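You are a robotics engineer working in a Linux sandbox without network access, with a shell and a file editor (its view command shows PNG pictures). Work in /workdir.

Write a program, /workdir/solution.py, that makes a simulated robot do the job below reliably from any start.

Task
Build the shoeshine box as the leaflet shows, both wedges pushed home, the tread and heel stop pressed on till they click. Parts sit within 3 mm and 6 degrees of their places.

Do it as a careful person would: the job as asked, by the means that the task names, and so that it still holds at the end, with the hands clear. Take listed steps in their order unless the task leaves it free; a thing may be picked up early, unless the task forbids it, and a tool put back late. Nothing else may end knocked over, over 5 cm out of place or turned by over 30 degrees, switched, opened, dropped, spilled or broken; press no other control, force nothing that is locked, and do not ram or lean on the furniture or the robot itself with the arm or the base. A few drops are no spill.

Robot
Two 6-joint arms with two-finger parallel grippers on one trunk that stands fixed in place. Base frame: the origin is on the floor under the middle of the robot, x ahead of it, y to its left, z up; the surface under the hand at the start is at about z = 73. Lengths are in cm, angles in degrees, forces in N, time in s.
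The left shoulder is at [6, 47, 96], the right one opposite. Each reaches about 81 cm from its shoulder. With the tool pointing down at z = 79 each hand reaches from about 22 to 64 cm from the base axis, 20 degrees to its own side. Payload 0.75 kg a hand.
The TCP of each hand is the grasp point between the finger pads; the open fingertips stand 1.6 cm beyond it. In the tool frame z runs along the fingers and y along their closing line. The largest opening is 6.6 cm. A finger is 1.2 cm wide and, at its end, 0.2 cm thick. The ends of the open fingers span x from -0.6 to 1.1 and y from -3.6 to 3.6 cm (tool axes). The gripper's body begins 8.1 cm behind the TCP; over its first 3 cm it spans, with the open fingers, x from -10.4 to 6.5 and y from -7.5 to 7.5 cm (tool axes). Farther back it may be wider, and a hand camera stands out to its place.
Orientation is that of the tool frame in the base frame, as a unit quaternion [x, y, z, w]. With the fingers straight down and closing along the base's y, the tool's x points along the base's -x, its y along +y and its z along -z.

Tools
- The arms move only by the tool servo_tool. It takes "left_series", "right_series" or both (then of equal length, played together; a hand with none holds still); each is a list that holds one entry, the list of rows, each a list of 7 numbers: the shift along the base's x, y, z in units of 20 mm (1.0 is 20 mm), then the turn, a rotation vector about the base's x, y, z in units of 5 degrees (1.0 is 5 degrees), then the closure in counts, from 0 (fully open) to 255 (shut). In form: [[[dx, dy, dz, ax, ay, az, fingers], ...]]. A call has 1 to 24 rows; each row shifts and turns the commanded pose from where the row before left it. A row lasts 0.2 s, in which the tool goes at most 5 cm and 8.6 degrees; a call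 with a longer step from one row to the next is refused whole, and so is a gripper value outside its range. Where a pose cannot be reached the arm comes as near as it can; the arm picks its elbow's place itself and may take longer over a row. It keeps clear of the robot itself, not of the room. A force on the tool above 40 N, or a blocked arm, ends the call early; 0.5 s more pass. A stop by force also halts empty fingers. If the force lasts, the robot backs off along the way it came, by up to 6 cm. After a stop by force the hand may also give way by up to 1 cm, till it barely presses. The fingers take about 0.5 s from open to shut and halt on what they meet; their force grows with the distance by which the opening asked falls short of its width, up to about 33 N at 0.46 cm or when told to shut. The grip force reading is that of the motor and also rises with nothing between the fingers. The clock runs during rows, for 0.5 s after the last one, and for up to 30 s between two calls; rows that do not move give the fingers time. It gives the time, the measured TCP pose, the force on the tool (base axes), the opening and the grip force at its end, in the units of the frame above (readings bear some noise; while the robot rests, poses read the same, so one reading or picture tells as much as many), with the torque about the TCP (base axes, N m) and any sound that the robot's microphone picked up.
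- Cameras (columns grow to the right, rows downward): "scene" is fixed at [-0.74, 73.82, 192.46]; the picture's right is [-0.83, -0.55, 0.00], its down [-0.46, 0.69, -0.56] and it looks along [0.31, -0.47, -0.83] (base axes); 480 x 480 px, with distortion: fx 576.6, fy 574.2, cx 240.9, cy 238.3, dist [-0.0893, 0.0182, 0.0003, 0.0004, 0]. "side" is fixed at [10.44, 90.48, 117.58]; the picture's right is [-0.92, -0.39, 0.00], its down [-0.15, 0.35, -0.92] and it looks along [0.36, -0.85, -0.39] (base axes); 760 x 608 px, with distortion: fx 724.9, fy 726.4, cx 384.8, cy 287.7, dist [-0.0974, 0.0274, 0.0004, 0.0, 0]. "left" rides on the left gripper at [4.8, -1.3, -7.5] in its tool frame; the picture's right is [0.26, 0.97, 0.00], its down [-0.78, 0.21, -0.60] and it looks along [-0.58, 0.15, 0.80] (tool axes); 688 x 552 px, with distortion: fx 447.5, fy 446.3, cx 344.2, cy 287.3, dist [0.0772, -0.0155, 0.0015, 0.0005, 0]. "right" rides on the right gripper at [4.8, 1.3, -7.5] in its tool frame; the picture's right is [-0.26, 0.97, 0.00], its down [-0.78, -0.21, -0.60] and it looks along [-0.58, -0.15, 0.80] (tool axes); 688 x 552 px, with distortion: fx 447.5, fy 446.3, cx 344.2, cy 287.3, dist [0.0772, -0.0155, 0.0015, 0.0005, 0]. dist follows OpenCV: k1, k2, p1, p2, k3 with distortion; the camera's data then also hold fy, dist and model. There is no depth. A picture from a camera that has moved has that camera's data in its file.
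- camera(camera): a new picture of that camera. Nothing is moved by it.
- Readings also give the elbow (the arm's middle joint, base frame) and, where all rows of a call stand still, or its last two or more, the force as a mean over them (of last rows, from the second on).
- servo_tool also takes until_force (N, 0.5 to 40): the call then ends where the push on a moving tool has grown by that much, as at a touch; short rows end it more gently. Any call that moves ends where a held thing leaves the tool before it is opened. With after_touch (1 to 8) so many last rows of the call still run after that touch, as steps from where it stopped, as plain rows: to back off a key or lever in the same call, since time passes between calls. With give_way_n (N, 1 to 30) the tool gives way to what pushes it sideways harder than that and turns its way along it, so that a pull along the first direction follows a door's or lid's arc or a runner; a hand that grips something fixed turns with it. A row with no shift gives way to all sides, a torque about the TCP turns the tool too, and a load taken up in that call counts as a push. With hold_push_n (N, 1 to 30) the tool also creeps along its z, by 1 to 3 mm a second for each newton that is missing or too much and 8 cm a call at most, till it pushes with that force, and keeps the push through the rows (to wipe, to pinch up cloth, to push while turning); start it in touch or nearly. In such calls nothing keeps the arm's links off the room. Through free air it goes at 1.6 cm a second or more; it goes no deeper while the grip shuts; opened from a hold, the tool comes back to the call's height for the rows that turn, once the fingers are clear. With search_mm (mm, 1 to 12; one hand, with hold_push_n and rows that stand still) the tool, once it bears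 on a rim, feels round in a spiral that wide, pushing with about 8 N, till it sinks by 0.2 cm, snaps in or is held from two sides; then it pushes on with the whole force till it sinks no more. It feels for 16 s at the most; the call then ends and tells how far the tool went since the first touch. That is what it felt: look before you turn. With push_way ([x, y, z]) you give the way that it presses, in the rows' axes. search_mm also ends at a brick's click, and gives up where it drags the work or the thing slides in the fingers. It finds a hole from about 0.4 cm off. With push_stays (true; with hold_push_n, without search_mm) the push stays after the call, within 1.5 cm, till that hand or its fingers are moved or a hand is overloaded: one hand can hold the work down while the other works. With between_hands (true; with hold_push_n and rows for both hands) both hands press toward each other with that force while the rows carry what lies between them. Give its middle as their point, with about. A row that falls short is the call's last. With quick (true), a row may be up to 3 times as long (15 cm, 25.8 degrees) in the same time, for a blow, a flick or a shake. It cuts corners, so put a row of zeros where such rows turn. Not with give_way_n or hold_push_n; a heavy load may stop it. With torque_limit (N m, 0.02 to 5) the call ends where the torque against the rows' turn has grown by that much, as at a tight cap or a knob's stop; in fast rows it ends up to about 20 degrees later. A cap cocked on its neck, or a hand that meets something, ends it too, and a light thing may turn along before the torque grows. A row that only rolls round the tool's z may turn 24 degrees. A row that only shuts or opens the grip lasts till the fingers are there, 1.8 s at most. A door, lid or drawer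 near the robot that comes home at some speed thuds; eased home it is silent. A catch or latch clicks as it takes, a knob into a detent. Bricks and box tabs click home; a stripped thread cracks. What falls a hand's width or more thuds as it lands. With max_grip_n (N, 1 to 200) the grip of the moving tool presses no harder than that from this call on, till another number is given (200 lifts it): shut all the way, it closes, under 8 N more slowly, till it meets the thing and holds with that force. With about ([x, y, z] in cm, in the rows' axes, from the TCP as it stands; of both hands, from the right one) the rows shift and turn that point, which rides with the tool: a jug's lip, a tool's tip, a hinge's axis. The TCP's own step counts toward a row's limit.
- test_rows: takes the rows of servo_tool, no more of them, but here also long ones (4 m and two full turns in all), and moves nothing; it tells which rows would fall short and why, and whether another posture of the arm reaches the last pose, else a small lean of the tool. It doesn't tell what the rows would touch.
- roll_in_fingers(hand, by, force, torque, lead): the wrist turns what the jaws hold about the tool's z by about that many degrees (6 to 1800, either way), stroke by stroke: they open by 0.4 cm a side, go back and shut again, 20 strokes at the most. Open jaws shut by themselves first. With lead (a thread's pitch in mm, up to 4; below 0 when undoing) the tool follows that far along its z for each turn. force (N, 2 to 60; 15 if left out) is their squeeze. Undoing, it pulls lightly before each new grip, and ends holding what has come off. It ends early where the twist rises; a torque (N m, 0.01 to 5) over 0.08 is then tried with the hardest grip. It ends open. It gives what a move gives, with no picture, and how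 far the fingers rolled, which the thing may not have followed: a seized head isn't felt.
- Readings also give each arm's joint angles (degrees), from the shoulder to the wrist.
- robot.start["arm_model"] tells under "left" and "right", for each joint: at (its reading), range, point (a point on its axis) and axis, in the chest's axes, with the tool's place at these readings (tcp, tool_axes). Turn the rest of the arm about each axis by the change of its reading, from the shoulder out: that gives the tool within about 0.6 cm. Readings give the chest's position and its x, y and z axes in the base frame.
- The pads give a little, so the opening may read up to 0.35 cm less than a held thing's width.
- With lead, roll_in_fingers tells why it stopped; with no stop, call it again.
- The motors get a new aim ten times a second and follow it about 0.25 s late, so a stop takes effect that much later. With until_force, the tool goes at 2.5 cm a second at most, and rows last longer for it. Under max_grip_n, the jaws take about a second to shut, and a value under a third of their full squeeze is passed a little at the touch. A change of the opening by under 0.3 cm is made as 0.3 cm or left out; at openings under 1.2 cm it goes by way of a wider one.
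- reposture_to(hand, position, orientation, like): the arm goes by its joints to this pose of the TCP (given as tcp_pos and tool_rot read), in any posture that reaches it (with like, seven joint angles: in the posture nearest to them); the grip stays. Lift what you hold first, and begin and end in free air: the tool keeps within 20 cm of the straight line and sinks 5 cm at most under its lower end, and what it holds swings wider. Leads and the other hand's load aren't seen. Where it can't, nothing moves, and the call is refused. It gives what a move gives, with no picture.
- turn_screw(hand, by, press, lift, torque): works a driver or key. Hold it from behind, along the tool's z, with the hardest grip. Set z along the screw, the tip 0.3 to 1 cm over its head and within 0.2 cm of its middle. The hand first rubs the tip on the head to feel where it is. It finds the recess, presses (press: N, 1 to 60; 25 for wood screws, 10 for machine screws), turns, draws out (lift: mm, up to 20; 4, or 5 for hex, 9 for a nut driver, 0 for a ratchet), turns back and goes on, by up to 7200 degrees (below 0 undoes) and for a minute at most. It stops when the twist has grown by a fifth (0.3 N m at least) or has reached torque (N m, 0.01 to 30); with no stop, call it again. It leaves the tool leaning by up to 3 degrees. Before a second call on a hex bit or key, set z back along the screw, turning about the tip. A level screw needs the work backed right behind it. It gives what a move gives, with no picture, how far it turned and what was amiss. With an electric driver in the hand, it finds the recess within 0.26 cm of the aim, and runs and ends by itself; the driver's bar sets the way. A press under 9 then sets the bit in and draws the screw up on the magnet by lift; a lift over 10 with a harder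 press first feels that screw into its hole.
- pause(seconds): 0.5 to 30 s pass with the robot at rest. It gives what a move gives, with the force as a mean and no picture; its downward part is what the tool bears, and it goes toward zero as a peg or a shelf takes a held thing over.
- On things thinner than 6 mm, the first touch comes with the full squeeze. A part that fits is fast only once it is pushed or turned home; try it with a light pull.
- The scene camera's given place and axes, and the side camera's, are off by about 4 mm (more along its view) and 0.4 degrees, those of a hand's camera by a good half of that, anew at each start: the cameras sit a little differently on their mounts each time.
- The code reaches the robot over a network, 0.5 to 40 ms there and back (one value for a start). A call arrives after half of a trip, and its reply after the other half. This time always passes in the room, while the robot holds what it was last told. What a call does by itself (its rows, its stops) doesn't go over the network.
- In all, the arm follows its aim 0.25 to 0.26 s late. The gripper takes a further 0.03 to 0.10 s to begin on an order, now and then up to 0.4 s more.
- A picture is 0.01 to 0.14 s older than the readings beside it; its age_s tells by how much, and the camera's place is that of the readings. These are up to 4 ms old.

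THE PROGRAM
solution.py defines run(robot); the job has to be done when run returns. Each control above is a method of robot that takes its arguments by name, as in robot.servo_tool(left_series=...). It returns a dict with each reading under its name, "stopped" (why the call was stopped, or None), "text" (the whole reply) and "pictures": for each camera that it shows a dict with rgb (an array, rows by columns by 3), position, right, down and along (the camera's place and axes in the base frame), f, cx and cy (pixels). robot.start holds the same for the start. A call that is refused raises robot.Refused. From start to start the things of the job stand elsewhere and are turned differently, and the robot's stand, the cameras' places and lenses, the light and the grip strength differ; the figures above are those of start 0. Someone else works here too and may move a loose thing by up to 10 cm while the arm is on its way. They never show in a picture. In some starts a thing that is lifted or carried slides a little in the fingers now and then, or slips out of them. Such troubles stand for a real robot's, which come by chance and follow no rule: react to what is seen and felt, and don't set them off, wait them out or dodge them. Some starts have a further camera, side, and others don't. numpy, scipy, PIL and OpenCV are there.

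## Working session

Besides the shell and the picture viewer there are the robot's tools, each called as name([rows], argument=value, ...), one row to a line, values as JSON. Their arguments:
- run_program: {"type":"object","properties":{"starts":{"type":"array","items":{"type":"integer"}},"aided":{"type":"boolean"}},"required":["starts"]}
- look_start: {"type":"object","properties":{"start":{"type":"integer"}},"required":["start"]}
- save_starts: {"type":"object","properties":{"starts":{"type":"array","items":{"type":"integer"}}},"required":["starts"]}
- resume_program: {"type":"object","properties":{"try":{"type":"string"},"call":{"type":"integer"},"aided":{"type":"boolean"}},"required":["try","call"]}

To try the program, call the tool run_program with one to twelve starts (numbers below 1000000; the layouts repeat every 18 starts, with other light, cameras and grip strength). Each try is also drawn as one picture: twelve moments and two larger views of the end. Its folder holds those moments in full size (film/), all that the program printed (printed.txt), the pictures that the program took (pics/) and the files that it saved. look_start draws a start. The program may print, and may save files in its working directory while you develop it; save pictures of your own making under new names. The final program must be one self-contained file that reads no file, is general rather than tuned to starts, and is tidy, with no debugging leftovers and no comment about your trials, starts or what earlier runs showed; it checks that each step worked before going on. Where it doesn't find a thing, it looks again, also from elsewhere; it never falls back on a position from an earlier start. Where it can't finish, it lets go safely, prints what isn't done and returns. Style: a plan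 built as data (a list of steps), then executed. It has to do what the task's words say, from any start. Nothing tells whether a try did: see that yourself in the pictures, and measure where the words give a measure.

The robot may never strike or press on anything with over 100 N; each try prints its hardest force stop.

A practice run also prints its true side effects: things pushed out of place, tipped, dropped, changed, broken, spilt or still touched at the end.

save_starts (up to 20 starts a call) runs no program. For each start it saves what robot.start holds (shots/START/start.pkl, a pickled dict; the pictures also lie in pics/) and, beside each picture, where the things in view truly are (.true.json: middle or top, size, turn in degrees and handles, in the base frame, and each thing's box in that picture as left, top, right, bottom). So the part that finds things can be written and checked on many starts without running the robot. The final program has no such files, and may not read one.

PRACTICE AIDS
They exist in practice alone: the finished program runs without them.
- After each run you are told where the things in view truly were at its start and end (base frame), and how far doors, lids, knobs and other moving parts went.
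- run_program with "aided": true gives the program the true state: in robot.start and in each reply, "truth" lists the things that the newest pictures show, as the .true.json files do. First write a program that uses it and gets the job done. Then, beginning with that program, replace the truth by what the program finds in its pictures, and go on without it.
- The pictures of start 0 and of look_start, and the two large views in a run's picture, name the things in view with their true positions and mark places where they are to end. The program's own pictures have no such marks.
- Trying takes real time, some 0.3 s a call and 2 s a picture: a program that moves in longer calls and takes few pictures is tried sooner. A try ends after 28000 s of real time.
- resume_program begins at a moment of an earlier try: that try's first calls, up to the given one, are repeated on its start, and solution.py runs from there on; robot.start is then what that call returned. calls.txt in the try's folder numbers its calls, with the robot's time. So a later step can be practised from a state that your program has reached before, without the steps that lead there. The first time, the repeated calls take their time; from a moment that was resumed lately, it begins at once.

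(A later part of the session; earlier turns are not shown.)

```bash
cd /workdir && wc -c src/* && ls runs | tail -20
```

```text
  6963 src/00_geometry.py
 10431 src/10_parts.py
  3599 src/15_body.py
 20167 src/20_vision.py
 19640 src/25_finding.py
  7373 src/30_motion.py
 16296 src/40_planning.py
 15608 src/50_workshop.py
 13721 src/55_making_room.py
 22127 src/60_assembly.py
  4606 src/65_pressing.py
  2390 src/70_plan.py
142921 total
021_start27
021_start28
021_start29
021_start30
021_start31
021_start32
021_start33
021_start34
021_start35
022_start32
023_start0
024_start36
024_start37
024_start38
024_start39
024_start40
024_start41
024_start42
024_start43
024_start44
```

```bash
cd /workdir && cat src/25_finding.py
```

```text
# ---------------------------------------------------------------- finding things anywhere on the table

CELL, MAP_CORNER, MAP_SIZE = 0.3, np.array([14.0, -70.0, TABLE - 0.15]), (230, 470, 90)
HUES = {"red": (-12, 17, 0.25, 9), "brown": (15, 43, 0.09, 0.55), "tan": (42, 67, 0.22, 0.85), "brass": (66, 95, 0.3, 9),
        "gaudy": (-190, 190, 0.45, 9)}
SHADES = {"black": (-2.2, -0.55), "bare": (-0.55, 9)}


def cells_of(points):
    return np.round((points[..., :2] - MAP_CORNER[:2]) / CELL).astype(np.int32)


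def band(value, low, high, soft):
    return np.clip(np.minimum(value - low, high - value) / soft + 0.5, 0, 1)


def whites(views):
    """The colour that the grey table has in each camera."""
    grid = np.array(list(itertools.product(range(26, 58, 2), range(-38, 50, 2), [TABLE])))
    seen = {side: np.vstack([sample(view.rgb, view.project(grid)[0])[view.shows(grid)] + 1.0
                             for view in views if view.side == side]) for side in SIDES}
    return {side: np.median(rgb / rgb[:, 1:2], 0) for side, rgb in seen.items()}


def coloured(view, colour, white):
    """How surely each pixel has a colour; for grey, the logarithm of its brightness."""
    rgb = np.log(cv2.GaussianBlur(view.rgb.astype(np.float32), (0, 0), 1) / white.astype(np.float32) + 5)
    warm, yellow = rgb[..., 0] - rgb[..., 1], rgb[..., 1] - rgb[..., 2]
    hue, saturation, light = np.degrees(np.arctan2(yellow, warm)), np.hypot(warm, yellow), rgb[..., 1]
    if colour == "grey":
        return light
    if colour in SHADES:
        return band(saturation, -1, 0.15, 0.05) * band(light - np.percentile(light[::4, ::4], 70), *SHADES[colour], 0.15)
    low, high, pale, deep = HUES[colour]
    sure = band(hue, low, high, 6) * band(saturation, pale, deep, pale / 2.5)
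    return cv2.morphologyEx(sure, cv2.MORPH_CLOSE, np.ones((17, 17))) if colour == "brass" else sure


class Atlas:
    """What many views say of one colour, laid over each other at each height above the table."""

    def __init__(self, views, colour, white, known=()):
        self.views, self.layers, self.levels = views, [], {}
        for view in views:
            rows, columns = view.rgb.shape[:2]
            downward = -view.pose[2, :3] @ np.linalg.inv(view.matrix)
            steep = downward[0] * np.arange(columns) + downward[1] * np.arange(rows)[:, None] + downward[2]
            weight = view.open_pixels * np.clip(steep - 0.2, 0, 0.5).astype(np.float32)
            for thing in known:
                if colour in (thing.kind.colour, "gaudy") and view.project(thing.skin)[1].any():
                    shade = cv2.convexHull(view.project(thing.skin)[0].astype(np.int32))
                    cv2.fillConvexPoly(weight, shade, 0)
                    cv2.polylines(weight, [shade], True, 0, 9)
            layer = np.dstack([coloured(view, colour, white[view.side]), weight]).astype(np.float32)
            self.layers.append(cv2.undistort(layer, view.matrix, view.dist))

    def from_above(self, height):
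        """Each view's value and weight as they fall on a level plane."""
        plane = np.array([(CELL, 0, MAP_CORNER[0]), (0, CELL, MAP_CORNER[1]), (0, 0, height), (0, 0, 1)])
        for view, layer in zip(self.views, self.layers):
            warped = cv2.warpPerspective(layer, view.matrix @ inverse(view.pose)[:3] @ plane, MAP_SIZE[:2],
                                         flags=cv2.INTER_LINEAR | cv2.WARP_INVERSE_MAP)
            yield warped[..., 0], warped[..., 1]

    def level(self, k):
        if k not in self.levels:
            total, weights = np.zeros((2, MAP_SIZE[1], MAP_SIZE[0]), np.float32)
            for value, weight in self.from_above(MAP_CORNER[2] + k * CELL):
                total, weights = total + value * weight, weights + weight
            self.levels[k] = total / (weights + 0.25)
        return self.levels[k]

    def at(self, points):
        cells = np.round((points - MAP_CORNER) / CELL).astype(int).clip(0, np.subtract(MAP_SIZE, 1))
        used = np.bincount(cells[..., 2].ravel()) > 0
        stack = np.stack([self.level(k) for k in np.flatnonzero(used)])
        return stack[(np.cumsum(used) - 1)[cells[..., 2]], cells[..., 1], cells[..., 0]]


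def distinct(poses, scores, half, count):
    """The best of the poses in which a box with these half sizes lies in clearly different ways."""
    axes = poses[:, :3, :3]
    marks = np.c_[poses[:, :3, 3], ((axes * half) @ np.swapaxes(axes, 1, 2)).reshape(-1, 9)]
    scores, kept = scores.copy(), []
    while len(kept) < count and np.isfinite(scores.max()):
        kept.append(scores.argmax())
        scores[np.abs(marks - marks[kept[-1]]).max(1) < 1.5] = -np.inf
    return kept


def hunt_by_colour(atlas, things, free, heights):
    """Motions that bring the things, as one body, onto their colour, each with its score.

    The body turns about the vertical; a free one may also rise and tilt.
    """
    random = np.random.default_rng(0)
    skin = np.vstack([thing.skin for thing in things])
    low, high = skin.min(0), skin.max(0)
    points = random.uniform(low - (1.3, 1.3, 0), high + (1.3, 1.3, 0), (6000, 3))
    depth = np.min([thing.distance(points) for thing in things], 0)
    middle = (low + high) / 2 * (1, 1, 0) + np.median(points[depth < 0, 2]) * Z
    inside, around = (points[m][:50] - middle for m in (depth < -0.15, (depth > 0.7) & (depth < 1.3)))
    size = np.linalg.norm(inside, axis=1).max()

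    def scores(poses):
        return atlas.at(carry(poses, inside)).mean(-1) - 0.8 * atlas.at(carry(poses, around)).mean(-1)

    tries = []
    for height in np.minimum(middle[2] + np.array(heights), TABLE + 25):
        level = atlas.level(round((height - MAP_CORNER[2]) / CELL))
        cells = np.argwhere(level > 0.6 * min(level.max(), 0.6))[:, ::-1]
        if len(cells):
            turns = turn(Z, random.uniform(0, 360, 8000))
            places = MAP_CORNER[:2] + CELL * random.choice(cells, 8000) - (turns @ random.choice(inside, 8000)[..., None])[:, :2, 0]
            tries.append(frame(turns, np.c_[places, np.full(8000, height)]))
    if not tries:
        return []
    poses = np.vstack(tries)
    poses = poses[distinct(poses, scores(poses), (high - low) / 2, 16)]
    for step in np.geomspace(0.8, 0.1, 10):
        twists = random.normal(0, step, (len(poses), 60, 6)) * (1, 1, 0.5 * free, 0.7 * free / size, 0.7 * free / size, 1 / size)
        twists[:, 0] = 0
        turns = Rotation.from_rotvec(twists[..., 3:].reshape(-1, 3)).as_matrix().reshape(len(poses), -1, 3, 3)
        near = frame(turns @ poses[:, None, :3, :3], poses[:, None, :3, 3] + twists[..., :3])
        sunk = np.maximum(TABLE - carry(near, inside)[..., 2].min(-1), 0)
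        poses = near[np.arange(len(poses)), (scores(near) - sunk - 0.1 * (1 - near[..., 2, 2])).argmax(1)]
    found = scores(poses)
    return [(poses[k] @ frame(place=-middle), found[k]) for k in distinct(poses, found, (high - low) / 2, 6)]


def hunt_by_outline(atlas, thing, known, height):
    """Motions that bring the top outline of a flat grey thing onto edges that all views agree on."""
    prism = thing.kind.prisms[0]
    total, weights = np.zeros(MAP_SIZE[1::-1] + (2,), np.float32), 0.25
    for value, weight in atlas.from_above(TABLE + height + prism.high):
        dx, dy = (cv2.Sobel(value, cv2.CV_32F, *order) / 8 for order in ((1, 0), (0, 1)))
        weight = cv2.erode(weight, np.ones((3, 3)))
        total += np.dstack([dx * dx - dy * dy, 2 * dx * dy]) * (weight / (dx * dx + dy * dy + 0.03 ** 2))[..., None]
        weights = weights + weight
    total = cv2.GaussianBlur(total / weights[..., None], (0, 0), 0.8)
    for other in known:
        if other.skin[:, 2].max() > TABLE + height + 0.6:
            shade = cv2.convexHull(cells_of(other.skin))
            cv2.polylines(cv2.fillConvexPoly(total, shade, (0, 0)), [shade], True, (0, 0), 3)
    rows = prism.edges()
    rows = rows[(rows[:, 2] == prism.high) & (np.abs(rows[:, 5]) < 0.5)]
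    half, poses, scores = int(thing.kind.reach / CELL) + 2, [], []
    padded = cv2.copyMakeBorder(total, half, half, half, half, cv2.BORDER_CONSTANT)
    for yaw in np.arange(0, 360, 3):
        cells = np.round(carry(at(yaw=yaw), rows[:, :3])[:, :2] / CELL).astype(int) + half
        double = 2 * (np.arctan2(rows[:, 7], rows[:, 6]) + np.radians(yaw))
        pattern = np.zeros((2 * half + 1, 2 * half + 1, 2), np.float32)
        np.add.at(pattern, (cells[:, 1], cells[:, 0]), np.c_[np.cos(double), np.sin(double)] * rows[:, 12:13])
        match = cv2.matchTemplate(padded, pattern, cv2.TM_CCORR) / rows[:, 12].sum()
        _, best, _, cell = cv2.minMaxLoc(match)
        poses.append(at(*(MAP_CORNER[:2] + CELL * np.array(cell)), TABLE + height, yaw))
        scores.append(best)
    poses, scores = np.array(poses), np.array(scores)
    return [(poses[k] @ inverse(thing.pose), 2 * scores[k]) for k in distinct(poses, scores, thing.kind.half, 4)]


def nearest_views(views, things, others, count=8):
    """The views that show the things largest."""
    points = np.vstack([thing.skin[::len(thing.kind.skin) // 12 + 1] for thing in things])
    sizes = np.array([view.shows(points, others).mean() / np.linalg.norm(view.eye - points.mean(0)) for view in views])
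    return [views[k] for k in np.argsort(-sizes)[:count] if sizes[k] > 0]


def in_plain_view(views, thing, things):
    points, others = thing.skin[::len(thing.kind.skin) // 30 + 1], [other for other in things if other is not thing]
    return sum(view.shows(points, others).mean() > 0.5 for view in views) > 1


def footing(thing, others):
    """How far a thing floats over the table and the other things; below zero, how far it sinks into them."""
    skin = thing.skin
    return min([skin[:, 2].min() - TABLE] + [other.distance(skin).min() for other in others])


def tried(views, things, known, lift, tilt, free):
    """Fits a guess to the edges in the views, and says how believable it is then."""
    shaped = [thing for thing in things if thing.kind.colour]
    views, before = [copy.copy(view) for view in nearest_views(views, shaped, known)], shaped[0].pose
    if len(views) < 2:
        return 0.0
    swing = min(25 / shaped[0].kind.reach, 8)
    for scale in (1, 0.4):
        group = Group(shaped, lying(0.3, swing, lift, tilt * swing) * scale)
        fit(views, [group], known + things, 12, view_spread=0.7, most=70)
    for thing in things[len(shaped):]:
        thing.pose = shaped[0].pose @ inverse(before) @ thing.pose
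    shown = np.mean([len(nearest_views(views, [thing], known)) > 1 for thing in shaped])
    return group.support * shown - (0.5 * max(abs(footing(things[0], known)) - 0.15, 0) if free else 0)


def guesses(views, body, motion, middle, known, free):
    """Poses worth a try for a body that was roughly found, each with how free it is to rise and to tilt."""
    level = at(*carry(motion, middle)[:2], yaw=heading(motion)) @ at(*-middle[:2])
    for flip in (frame(), at(*middle[:2], yaw=180) @ at(*-middle[:2])):
        yield level @ flip, 0.15, 0.05
        if free:
            lowest = max(carry(motion, middle)[2] - middle[2] - 2, 0)
            lift = next((z for z in np.arange(lowest, 30, 0.1) if abs(footing(
                Thing(body[0].kind, at(z=z) @ level @ flip @ body[0].pose), known)) < 0.06), 0)
            if lift > 0.4:
                yield at(z=lift) @ level @ flip, 0.15, 0.05
            yield motion @ flip, 0.25, 1.0
    if free and body[0].kind.reach > 5:
        things = moved(body, motion)
        wide = spread(things[0].pose, (0.8, 0.8, 0.8), (14, 4, 4))
        for better in scan(nearest_views(views, things, known, 5), Group(things, wide), known + things, 2):
            yield better @ motion, 0.25, 1.0


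def moved(things, motion):
    return [replace(thing, pose=motion @ thing.pose) for thing in things]


def racked(thing, known):
    return thing.pose[2, 2] > 0.98 and abs(thing.skin[:, 2].min() - TABLE - 0.8) < 0.4 and any(
        other.kind is RACK and other.distance(thing.skin).min() < 0.3 for other in known)


def near_hint(views, hint, known, free):
    """Looks for a body where it was last seen, and round about. Returns how believable the best try is, and that."""
    kind, best = hint[0].kind, moved(hint, frame())
    belief = tried(views, best, known, 0.1, 0.3 if free else 0.05, free)
    note("   hint", kind.name, belief, best[0].middle - hint[0].middle)
    if belief < 0.62 and kind.reach > 4:
        in_slot = racked(hint[0], known)
        wide = spread(hint[0].pose, (9, 0.2, 0.1), (3, 0.5, 1)) if in_slot else lying(3.2, 14)
        for motion in scan(nearest_views(views, hint, known, 5), Group(hint, wide), known + hint):
            things = moved(hint, motion)
            belief, best = max((belief, best), (tried(views, things, known, 0.1, 0.3 if free else 0.05, free), things),
                               key=lambda pair: pair[0])
        note("   scan", kind.name, in_slot, belief, best[0].middle - hint[0].middle)
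    return belief, best


def anywhere(views, atlas, bodies, known, free, heights):
    """Looks for any of the bodies all over the table. Returns how believable the best try is, and that."""
    kind, most, best, options = bodies[0][0].kind, 0.0, None, []
    middles = [np.mean([thing.middle for thing in body if thing.kind.colour == kind.colour], 0) for body in bodies]
    for rank, body in enumerate(bodies):
        alike = [thing for thing in body if thing.kind.colour == kind.colour]
        found = (sum((hunt_by_outline(atlas, body[0], known, height) for height in heights), [])
                 if kind.colour == "grey" else hunt_by_colour(atlas, alike, free, heights))
        options += [(score, carry(motion, middles[rank]), rank, motion) for motion, score in found if score > 0.15]
    options.sort(key=lambda option: -option[0])
    for tries in range(6):
        if not options or (tries and most > 0.64):
            break
        top, place = options[0][:2]
        here = {option[2]: option[3] for option in options[::-1]
                if np.linalg.norm((option[1] - place)[:2]) < 1.5 and option[0] > 0.7 * top}
        options = [option for option in options if np.linalg.norm((option[1] - place)[:2]) >= 1.5]
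        for rank in sorted(here):
            for motion, lift, tilt in guesses(views, bodies[rank], here[rank], middles[rank], known, free):
                things = moved(bodies[rank], motion)
                belief = tried(views, things, known, lift, tilt, free) - 0.03 * (rank > 0) - 0.03 * tilt
                if belief > most:
                    most, best = belief, things
                if most > 0.85:
                    return most, best
    return most, best


def lying_ways(kind, rolls=None):
    return [[Thing(kind, kind.resting(turn(X, roll)))] for roll in rolls or kind.rolls]


def find(views, white, bodies, known, free=False, hint=None, wrong=()):
    """Finds one of the bodies (lists of things, the likeliest first) and returns it where it is, or None.

    A hint is the body where it was last seen. A free body may lie on others, or lean on them.
    Things that were wrongly taken for it are passed over.
    """
    kind = bodies[0][0].kind
    doubtful, sure = (0.45, 0.8) if kind.reach < 4 else (0.52, 0.62)
    tries = [near_hint(views, hint, known, free)] if hint else []
    if hint and tries[0][0] > sure:
        return tries[0][1]
    atlas = Atlas(views, kind.colour, white, [*known, *wrong] if kind.colour != "grey" else ())
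    tries = [(belief + 0.07, things) for belief, things in tries]
    tries.append(anywhere(views, atlas, bodies, known, free, [0, 1.4] if free else [0]))
    if free and max(belief for belief, _ in tries) < doubtful + 0.1:
        tops = np.unique([round(thing.skin[:, 2].max() - TABLE) for thing in known if thing.kind.reach > 5])
        leaning = lying_ways(kind, (30, 60, 120, 150)) if kind.reach > 5 and kind.colour != "grey" else []
        for ways, heights in ((leaning, [0]), (bodies, tops[(tops > 2) & (tops < 23)])):
            if len(ways) and len(heights) and max(belief for belief, _ in tries) < sure:
                belief, things = anywhere(views, atlas, ways, known, free, heights)
                tries.append((belief - 0.04, things))
    belief, best = max(tries, key=lambda pair: pair[0])
    note("   found", kind.name, np.array([t[0] for t in tries]), best and best[0].middle, best and best[0].pose[2, :3])
    return best if belief > doubtful else None


def table_plan(things, usable=None):
    """A function that tells how far points lie, seen from above, from the things and from what is not usable."""
    free = np.ones(MAP_SIZE[1::-1], np.uint8) if usable is None else usable.copy()
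    for thing in things:
        cv2.fillConvexPoly(free, cv2.convexHull(cells_of(thing.skin)), 0)
    gaps = (cv2.distanceTransform(free, cv2.DIST_L2, 5) - cv2.distanceTransform(1 - free, cv2.DIST_L2, 5)) * CELL

    def gap(points):
        cells = cells_of(points).clip(0, np.subtract(MAP_SIZE[:2], 1))
        return gaps[cells[..., 1], cells[..., 0]]

    return gap


class Surroundings:
    """Which part of the table top is there for the work, and the room taken by whatever else stands about."""

    CORNER, SIZE = np.array([0, -90, TABLE]), (110, 180, 50)

    def __init__(self, views, pairs, things, white):
        kit = np.vstack([thing.skin for thing in things])
        bare, nearest = Atlas(views, "bare", white).level(0), cells_of(kit)[:, 0].min()
        right, left = cells_of(np.array([(0, -25), (0, 30)]))[:, 1]
        edge = np.flatnonzero(np.r_[0, np.percentile(bare[right:left, :nearest], 65, axis=0)] < 0.5)[-1]
        end = np.flatnonzero(np.r_[0, np.percentile(bare[:right, edge + 8:edge + 80], 65, axis=1)] < 0.5)[-1]
        self.edge = MAP_CORNER[0] + edge * CELL
        rim = cv2.convexHull(cells_of(np.vstack([kit, kit * Y + self.edge * X])))
        self.top = cv2.fillConvexPoly(np.zeros(MAP_SIZE[1::-1], np.uint8), rim, 1)
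        inside = table_plan([], self.top)
        self.top = cv2.dilate(self.top, np.ones((9, 9)))
        self.top[:end + 1] = self.top[:, :edge] = 0

        points, miss, sine = meetings(np.array([view.pose for view in views]), pairs)
        points = points[(np.abs(miss) < 0.003) & (sine > 0.12) & (points[:, 2] > TABLE + 1) & (points[:, 0] > 22)]
        points = points[cKDTree(points).query_ball_point(points, 0.5, return_length=True) > 2]
        points = points[(np.min([thing.distance(points) for thing in things], 0) > 1.5) & (inside(points) < 5)]
        gaudy = Atlas(views, "gaudy", white, things)
        spots = np.argwhere(np.dstack([gaudy.level(k) for k in range(0, 45, 3)]) > 0.6)
        spots = MAP_CORNER + CELL * spots[:, (1, 0, 2)] * (1, 1, 3)
        apart_from = table_plan([thing for thing in things if thing.kind.reach < 4 or thing.kind is TRAY])
        points = np.vstack([points, spots[(inside(spots) < -1.5) & (apart_from(spots) > 9) & (spots[:, 0] > 22)]])
        grid = np.stack(np.meshgrid(*map(np.arange, self.SIZE[:2]), indexing="ij"), -1)
        height = np.minimum(0.9 * (-inside(grid + self.CORNER[:2]) - 7), 12)
        height[:19] = -1
        cells = np.round(points - self.CORNER).astype(int)
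        cells = cells[((cells >= 0) & (cells < self.SIZE)).all(1)]
        np.maximum.at(height, (cells[:, 0], cells[:, 1]), cells[:, 2])
        self.field = (distance_transform_edt(np.arange(self.SIZE[2]) > height[..., None]) - 1.5).astype(np.float32)

    def distance(self, points):
        cells = np.round(points - self.CORNER).astype(int).clip(0, np.subtract(self.SIZE, 1))
        return self.field[cells[..., 0], cells[..., 1], cells[..., 2]]
```

```bash
cd /workdir && cat src/50_workshop.py
```

```text
# ---------------------------------------------------------------- hands and eyes together

SURVEY = np.array([
    (-25, 5, 95, 10, 110, -30), (25, -15, 120, -45, 65, -105), (45, 0, 115, -60, 65, -110), (60, 5, 100, -45, 45, -110),
    (45, 10, 85, -25, 65, -130), (55, 30, 55, -30, 75, -125), (10, 5, 90, 10, 110, 0), (55, 35, 50, 20, 105, 50),
    (35, 30, 50, 30, 90, 100), (0, -30, 125, 35, 80, 75), (0, 0, 100, 40, 65, 70)], float)
LIFT, ABOVE_ALL = 4.5, 107.0
FLAT_KINDS = (FLOOR, BRIDGE, TRAY, FOOTREST)
SMALL_KINDS = (WEDGE, PILLAR, HEEL, TREAD)
PART_KINDS = (BRIDGE, FOOTREST, SIDE, DIVIDER, END, *SMALL_KINDS)
SQUASH = {TREAD: 1.5, PILLAR: 0.75}


class Workshop:
    """The robot with what it knows of the table, and its basic skills."""

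    def __init__(self, robot):
        self.rig, self.scene = Rig(robot), Scene()
        self.arms = list(self.rig.arms.values())
        self.lens, self.white, self.site, self.reserved, self.rack_drawn = {}, None, None, [], False

    @property
    def box(self):
        return [thing for thing in self.scene.things if thing.seat is not None]

    def built(self, *kinds):
        return [thing for thing in self.box if thing.kind in kinds]

    def loose(self, *kinds):
        return [thing for thing in self.scene.of(*(kinds or PART_KINDS)) if thing.seat is None]

    def needed(self, kind):
        if not self.loose(kind):
            raise Trouble(f"the {kind.name} is not found")
        return self.loose(kind)

    def go(self, arm, goal, dwell=0, elbow_room=1.5):
        """Goes to joint angles if there is a free way, and says whether there was one."""
        other = self.rig.other(arm)
        free = np.isfinite(goal).all() and ball_gap(bulk(arm, goal), bulk(other, other.q)) > elbow_room
        path = route(self.scene, arm, goal, other) if free else None
        if path is not None:
            self.rig.follow(arm, path, dwell)
            if arm.adrift:
                self.rig.anchor(arm)
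        return path is not None

    def move(self, arm, goal, elbow_room):
        """Goes to joint angles, after sending the other arm away if that is near or in the way, and free to go."""
        other = self.rig.other(arm)
        free = not (other.held and other.held.seat is not None)
        if not (self.go(arm, goal, 1, elbow_room if free else 1.0) or (free and self.go(other, PARK) and self.go(arm, goal, 1))):
            raise Trouble(f"the {arm.side} arm finds no way")

    @contextmanager
    def shunning(self, tool):
        """Marks a tool pose as one to avoid, if trouble comes of it."""
        try:
            yield
        except Trouble:
            if not any(arm.held and arm.slipped for arm in self.arms):
                self.scene.shunned.append(tool)
            raise

    def travel(self, arm, tool, elbow_room=7.0):
        with self.shunning(tool):
            self.move(arm, arm.solve(tool), elbow_room)

    def park(self, arm):
        if np.abs(arm.q - PARK).max() > 8:
            self.move(arm, PARK, 1.0)

    def picture(self, arm):
        self.lens[arm.side] = self.rig.picture(arm)
        return self.lens[arm.side]

    def first_survey(self):
        """Looks over the table from high up, calibrates the arms on what is seen, and finds the kit."""
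        rig, views = self.rig, []
        for arm in self.arms:
            rig.slide(arm, frame(arm.tool[:3, :3], (*arm.tool[:2, 3], ABOVE_ALL)), 2)
            rig.follow(arm, stepped(arm, [arm.q, PARK]))
            rig.anchor(arm)
        for arm in self.arms:
            for q in SURVEY:
                rig.follow(arm, stepped(arm, [arm.q, q]), dwell=2)
                views.append(self.picture(arm))
            rig.follow(arm, stepped(arm, [arm.q, PARK]))
        self.understand(views)

    def understand(self, views):
        calibration, pairs = self.rig.calibration, matched_spots(views)
        calibration.update(calibrate_by_texture(views, pairs))
        for view in views:
            view.calibrate(calibration)
        self.white, known = whites(views), []
        for body in [stocked_rack(), *(lying_ways(kind)[0] for kind in FLAT_KINDS)]:
            for thing, level in zip(find(views, self.white, [body], known) or [], body):
                known.append(Thing(thing.kind, at(*thing.pose[:2, 3], level.pose[2, 3], heading(thing.pose))))
        if len(known) < 8:
            raise Trouble("the kit is not found")
        for width in (12, 6):
            groups = [Group([thing], lying(0.25, 1.0, 0.02, 0.05)) for thing in known if thing.kind.colour]
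            fit(views, groups, known, width, width / 12, calibration, most=80)
            for view in views:
                view.calibrate(calibration)
        self.scene.things = known
        self.find_missing(views)
        self.scene.surroundings = Surroundings(views, pairs, self.scene.things, self.white)

    def find_missing(self, views):
        for kind in dict.fromkeys(FLAT_KINDS + PART_KINDS):
            for _ in range(kind.count - len(self.scene.of(kind))):
                self.scene.things += find(views, self.white, lying_ways(kind), self.scene.things, kind in PART_KINDS) or []

    def find_again(self, views, thing, trusted=True):
        """Finds a loose thing in the views and says whether it did. A small one that is not trusted lies elsewhere."""
        kind = thing.kind
        hint, wrong = ([thing], []) if trusted or kind not in SMALL_KINDS else (None, [thing])
        found = find(views, self.white, lying_ways(kind), self.scene.but(thing), kind in PART_KINDS, hint, wrong)
        if found:
            thing.pose = min(found[0].pose @ kind.twins, key=lambda pose: apart(pose, thing.pose)[1])
        return bool(found)

    def find_box(self, views):
        """Finds the box as a whole. Parts that are no longer in it count as loose again."""
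        box = self.box
        found = find(views, self.white, [box], self.scene.but(*box), hint=box)
        for thing, there in zip(box, found or ()):
            thing.pose = there.pose
        groups = [Group([thing], lying(0.08, 0.5, 0.06, 0.4)) for thing in box]
        fit([copy.copy(view) for view in views], groups, self.scene.things, 6, 0.7, most=80)
        note("   stock", [(g.things[0].kind.name, round(float(g.support), 2), int(g.seen)) for g in groups])
        for thing, group in zip(box, groups):
            if thing.kind is not FLOOR and group.support < 0.35 and group.seen > 60:
                thing.seat, thing.home = None, False
        if len(self.box) == 1 and np.greater(apart(self.box[0].pose, self.site), (2, 6)).any():
            self.box[0].seat = None

    def take_stock(self, missing):
        """Looks over the whole table again with the hands that are free, and finds anew whatever has moved."""
        views, dropped = [], []
        for arm in self.arms:
            if arm.held and arm.slipped:
                part, arm.held = arm.held, None
                if part.seat is None:
                    part.pose = at(*part.middle[:2], 0, heading(part.pose)) @ part.kind.resting(np.eye(3))
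                    dropped.append(part)
        for arm in self.arms:
            self.park(arm)
        for arm in self.arms:
            if not arm.held:
                self.rig.grip(arm, WIDEST)
                views += [self.picture(arm) for q in SURVEY if self.go(arm, q, 2)]
                self.park(arm)
        if self.box:
            self.find_box(views)
        resting = self.scene.but(*self.box, *self.scene.of(RACK), *(arm.held for arm in self.arms))
        for thing in sorted(resting, key=lambda thing: (thing is missing or thing in dropped, -thing.kind.reach)):
            if thing in dropped or in_plain_view(views, thing, self.scene.things):
                self.find_again(views, thing, thing is not missing)
        self.find_missing(views)

    def look(self, arm, targets, point, count, views=(), distances=(18, 24, 30), spared=()):
        """Adds pictures from those places that tell most about the targets near a point.

        Room is spared for postures that the other arm is about to take.
        """
        other, views = self.rig.other(arm), list(views)
        self.rig.grip(arm, WIDEST)
        obstacle = np.vstack([bulk(other, q) for q in (other.q, *spared) if np.isfinite(q).all()])
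        postures, costs = vantages(self.scene, arm, obstacle, point, distances)
        some = np.random.default_rng(int(self.rig.reply["clock"])).permutation(len(costs))[:45]
        postures, costs = postures[some], costs[some]

        def told(view):
            return np.array([telling(view, thing, self.scene.things, point) for thing in targets])

        gains = np.array([told(self.lens[arm.side].imagined(
            {arm.side: (q, WIDEST), other.side: (other.q, other.opening)}, self.rig.calibration)) for q in postures])
        known, wanted = np.eye(6) * 25 + sum(map(told, views)), len(views) + count
        for _ in range(min(len(costs), count + 4)):
            doubts = np.trace(np.linalg.inv(known + gains), axis1=-1, axis2=-2)
            best = np.argmin(np.log(doubts).mean(1) + 0.12 * costs)
            costs[best] = np.inf
            if self.go(arm, postures[best], 2):
                views.append(self.picture(arm))
                known = known + gains[best]
            if len(views) == wanted:
                break
        return views

    def inspect(self, thing, slack=1.5):
        """Looks closely at a loose thing, which may be off by the slack, and learns exactly how it lies.

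        If it is not there, the hand looks from farther off, and then closely again where it is.
        """
        for _ in range(3):
            arm = min((a for a in self.arms if not a.held), key=lambda a: np.linalg.norm(a.linkage.shoulder - thing.middle))
            self.park(self.rig.other(arm))
            before, wide = thing.middle, slack > 2
            distances = np.array([18, 24, 30]) + wide * (6 + 0.6 * thing.kind.reach)
            views = self.look(arm, [thing], before, 4 if slack > 9 else 3, distances=distances)
            if len(views) > 1 and self.find_again(views, thing):
                if np.linalg.norm(thing.middle - before) < min(slack, 4):
                    return
                slack = 1.5
            elif slack > 9:
                break
            else:
                slack = 10
        raise Trouble(f"the {thing.kind.name} is not where it was", thing)

    def measure(self, views, groups, width=12):
        """Fits the groups to the views. What is held is taken to ride with its hand from view to view."""
        for view in views:
            view.calibrate(self.rig.calibration)
            view.drift = {arm.held: view.arms[arm.side].tool @ inverse(arm.tool) for arm in self.arms if arm.held}
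        before = [group.things[0].pose for group in groups]
        fit(views, groups, self.scene.things, width)
        for arm in self.arms:
            if arm.held:
                arm.grasp = inverse(arm.tool) @ arm.held.pose
        note("  fit", len(views), *["| %s %d %d %.2f %s" % (g.things[0].kind.name, len(g.things), g.seen, g.support, twist_to(p, g.things[0].pose)) for g, p in zip(groups, before)])

    def in_hand(self, arm, shift=0.2, swing=2.5):
        """How a held part may sit otherwise than thought: least along the jaws, and swung most about them."""
        short = np.clip(5 / arm.held.kind.reach, 0.7, 1.6)
        return Group([arm.held], spread(arm.tool, (shift, 0.05, shift), short * swing * np.array([0.5, 1, 0.5])),
                     carry(arm.tool, PAD))

    def has_moved(self, views, group, wide):
        """If the views bear out badly how a group stands, searches a wide spread for a clearly better pose."""
        things, before = group.things, [thing.pose for thing in group.things]
        best = least = (max(group.support + 0.15, 0.6 if len(views) > 1 else 0.75), frame())
        for motion in scan(views, replace(group, spread=wide), self.scene.things) if group.support < 0.65 else ():
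            for thing, pose in zip(things, before):
                thing.pose = motion @ pose
            trial = replace(group)
            fit([copy.copy(view) for view in views], [trial], self.scene.things)
            best = max(best, (trial.support, things[0].pose @ inverse(before[0])), key=lambda pair: pair[0])
        for thing, pose in zip(things, before):
            thing.pose = best[1] @ pose
        note("  SLID", things[0].kind.name, group.support, best[0], twist_to(before[0], things[0].pose)) if best is not least else None
        return best is not least

    def has_slid(self, arm, views, support):
        """Says whether a held part has slid or swung in the fingers, and learns how it sits then."""
        far = min(0.4 * arm.held.kind.reach, 2)
        slid = self.has_moved(views, replace(self.in_hand(arm, 0.1, 1.2), support=support),
                              spread(arm.tool, (far, 0.04, far), (1, 20, 1)))
        arm.grasp = inverse(arm.tool) @ arm.held.pose
        return slid

    def reach_for(self, arm, thing, grasp):
        """Closes the fingers on a thing, after a last look from just above it."""
        rig, before = self.rig, thing.pose
        self.travel(arm, backed(thing.pose @ grasp.pose))
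        group = Group([thing], lying(0.08, 3 / thing.kind.reach, 0.06, 2 / thing.kind.reach))
        self.measure([self.picture(arm)], [group])
        if group.support < 0.3 and group.seen > 15:
            thing.pose = before
            raise Trouble(f"the {thing.kind.name} is not where it was")
        rig.grip(arm, grasp.opening)
        goal = thing.pose @ grasp.pose
        with self.shunning(goal):
            rig.settle(arm, backed(goal, 2.8), within=(0.12, 0.12, 0.3))
            rig.settle(arm, backed(goal, 0.5), within=(0.12, 0.12, 0.2), step=0.7, tries=3)
            rig.settle(arm, goal, within=(0.15, 0.15, 0.1), step=0.4, tries=2)
            note("  at grasp", twist_to(goal, arm.tool))
            rig.grip(arm, 0)
            note("  closed", arm.opening, grasp.width, twist_to(goal, arm.tool))
            arm.grip, arm.squeezed = grasp, arm.opening
            if not -SQUASH.get(thing.kind, 0.45) < arm.opening - grasp.width < 0.25:
                self.let_go(arm)
                raise Trouble(f"the fingers missed the {thing.kind.name}")
        miss = inverse(arm.tool) @ goal
        squared = frame(spin(spin_of(miss[:3, :3]) * Y), miss[:3, 3] * (1, 0, 1))
        arm.held, arm.grasp = thing, squared @ inverse(grasp.pose)

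    def take(self, arm, thing, grasp):
        self.reach_for(arm, thing, grasp)
        self.rig.slide(arm, shifted(arm.tool, 1.0 * Z), 0.35)
        self.rig.slide(arm, shifted(arm.tool, (LIFT - 1) * Z), 0.8)
        self.check_grip(arm)

    def check_grip(self, arm):
        if arm.slipped:
            raise Trouble(f"the {arm.held.kind.name} slipped out of the {arm.side} hand")

    def let_go(self, arm):
        arm.held = None
        self.rig.grip(arm, arm.grip.opening)
        self.rig.slide(arm, backed(arm.tool), 0.8)

    def set_down(self, arm, pose):
        part = arm.held
        self.travel(arm, shifted(pose, 3 * Z) @ inverse(arm.grasp))
        self.check_grip(arm)
        views, held = [self.picture(arm)], self.in_hand(arm, 0.1, 2)
        self.measure(views, [held])
        self.has_slid(arm, views, held.support)
        goal = pose @ inverse(arm.grasp)
        with self.shunning(goal):
            self.rig.settle(arm, shifted(goal, 0.6 * Z), within=(0.2, 0.2, 0.15))
            self.rig.slide(arm, shifted(goal, -0.05 * Z), 0.25)
        part.pose = pose
        self.let_go(arm)
```

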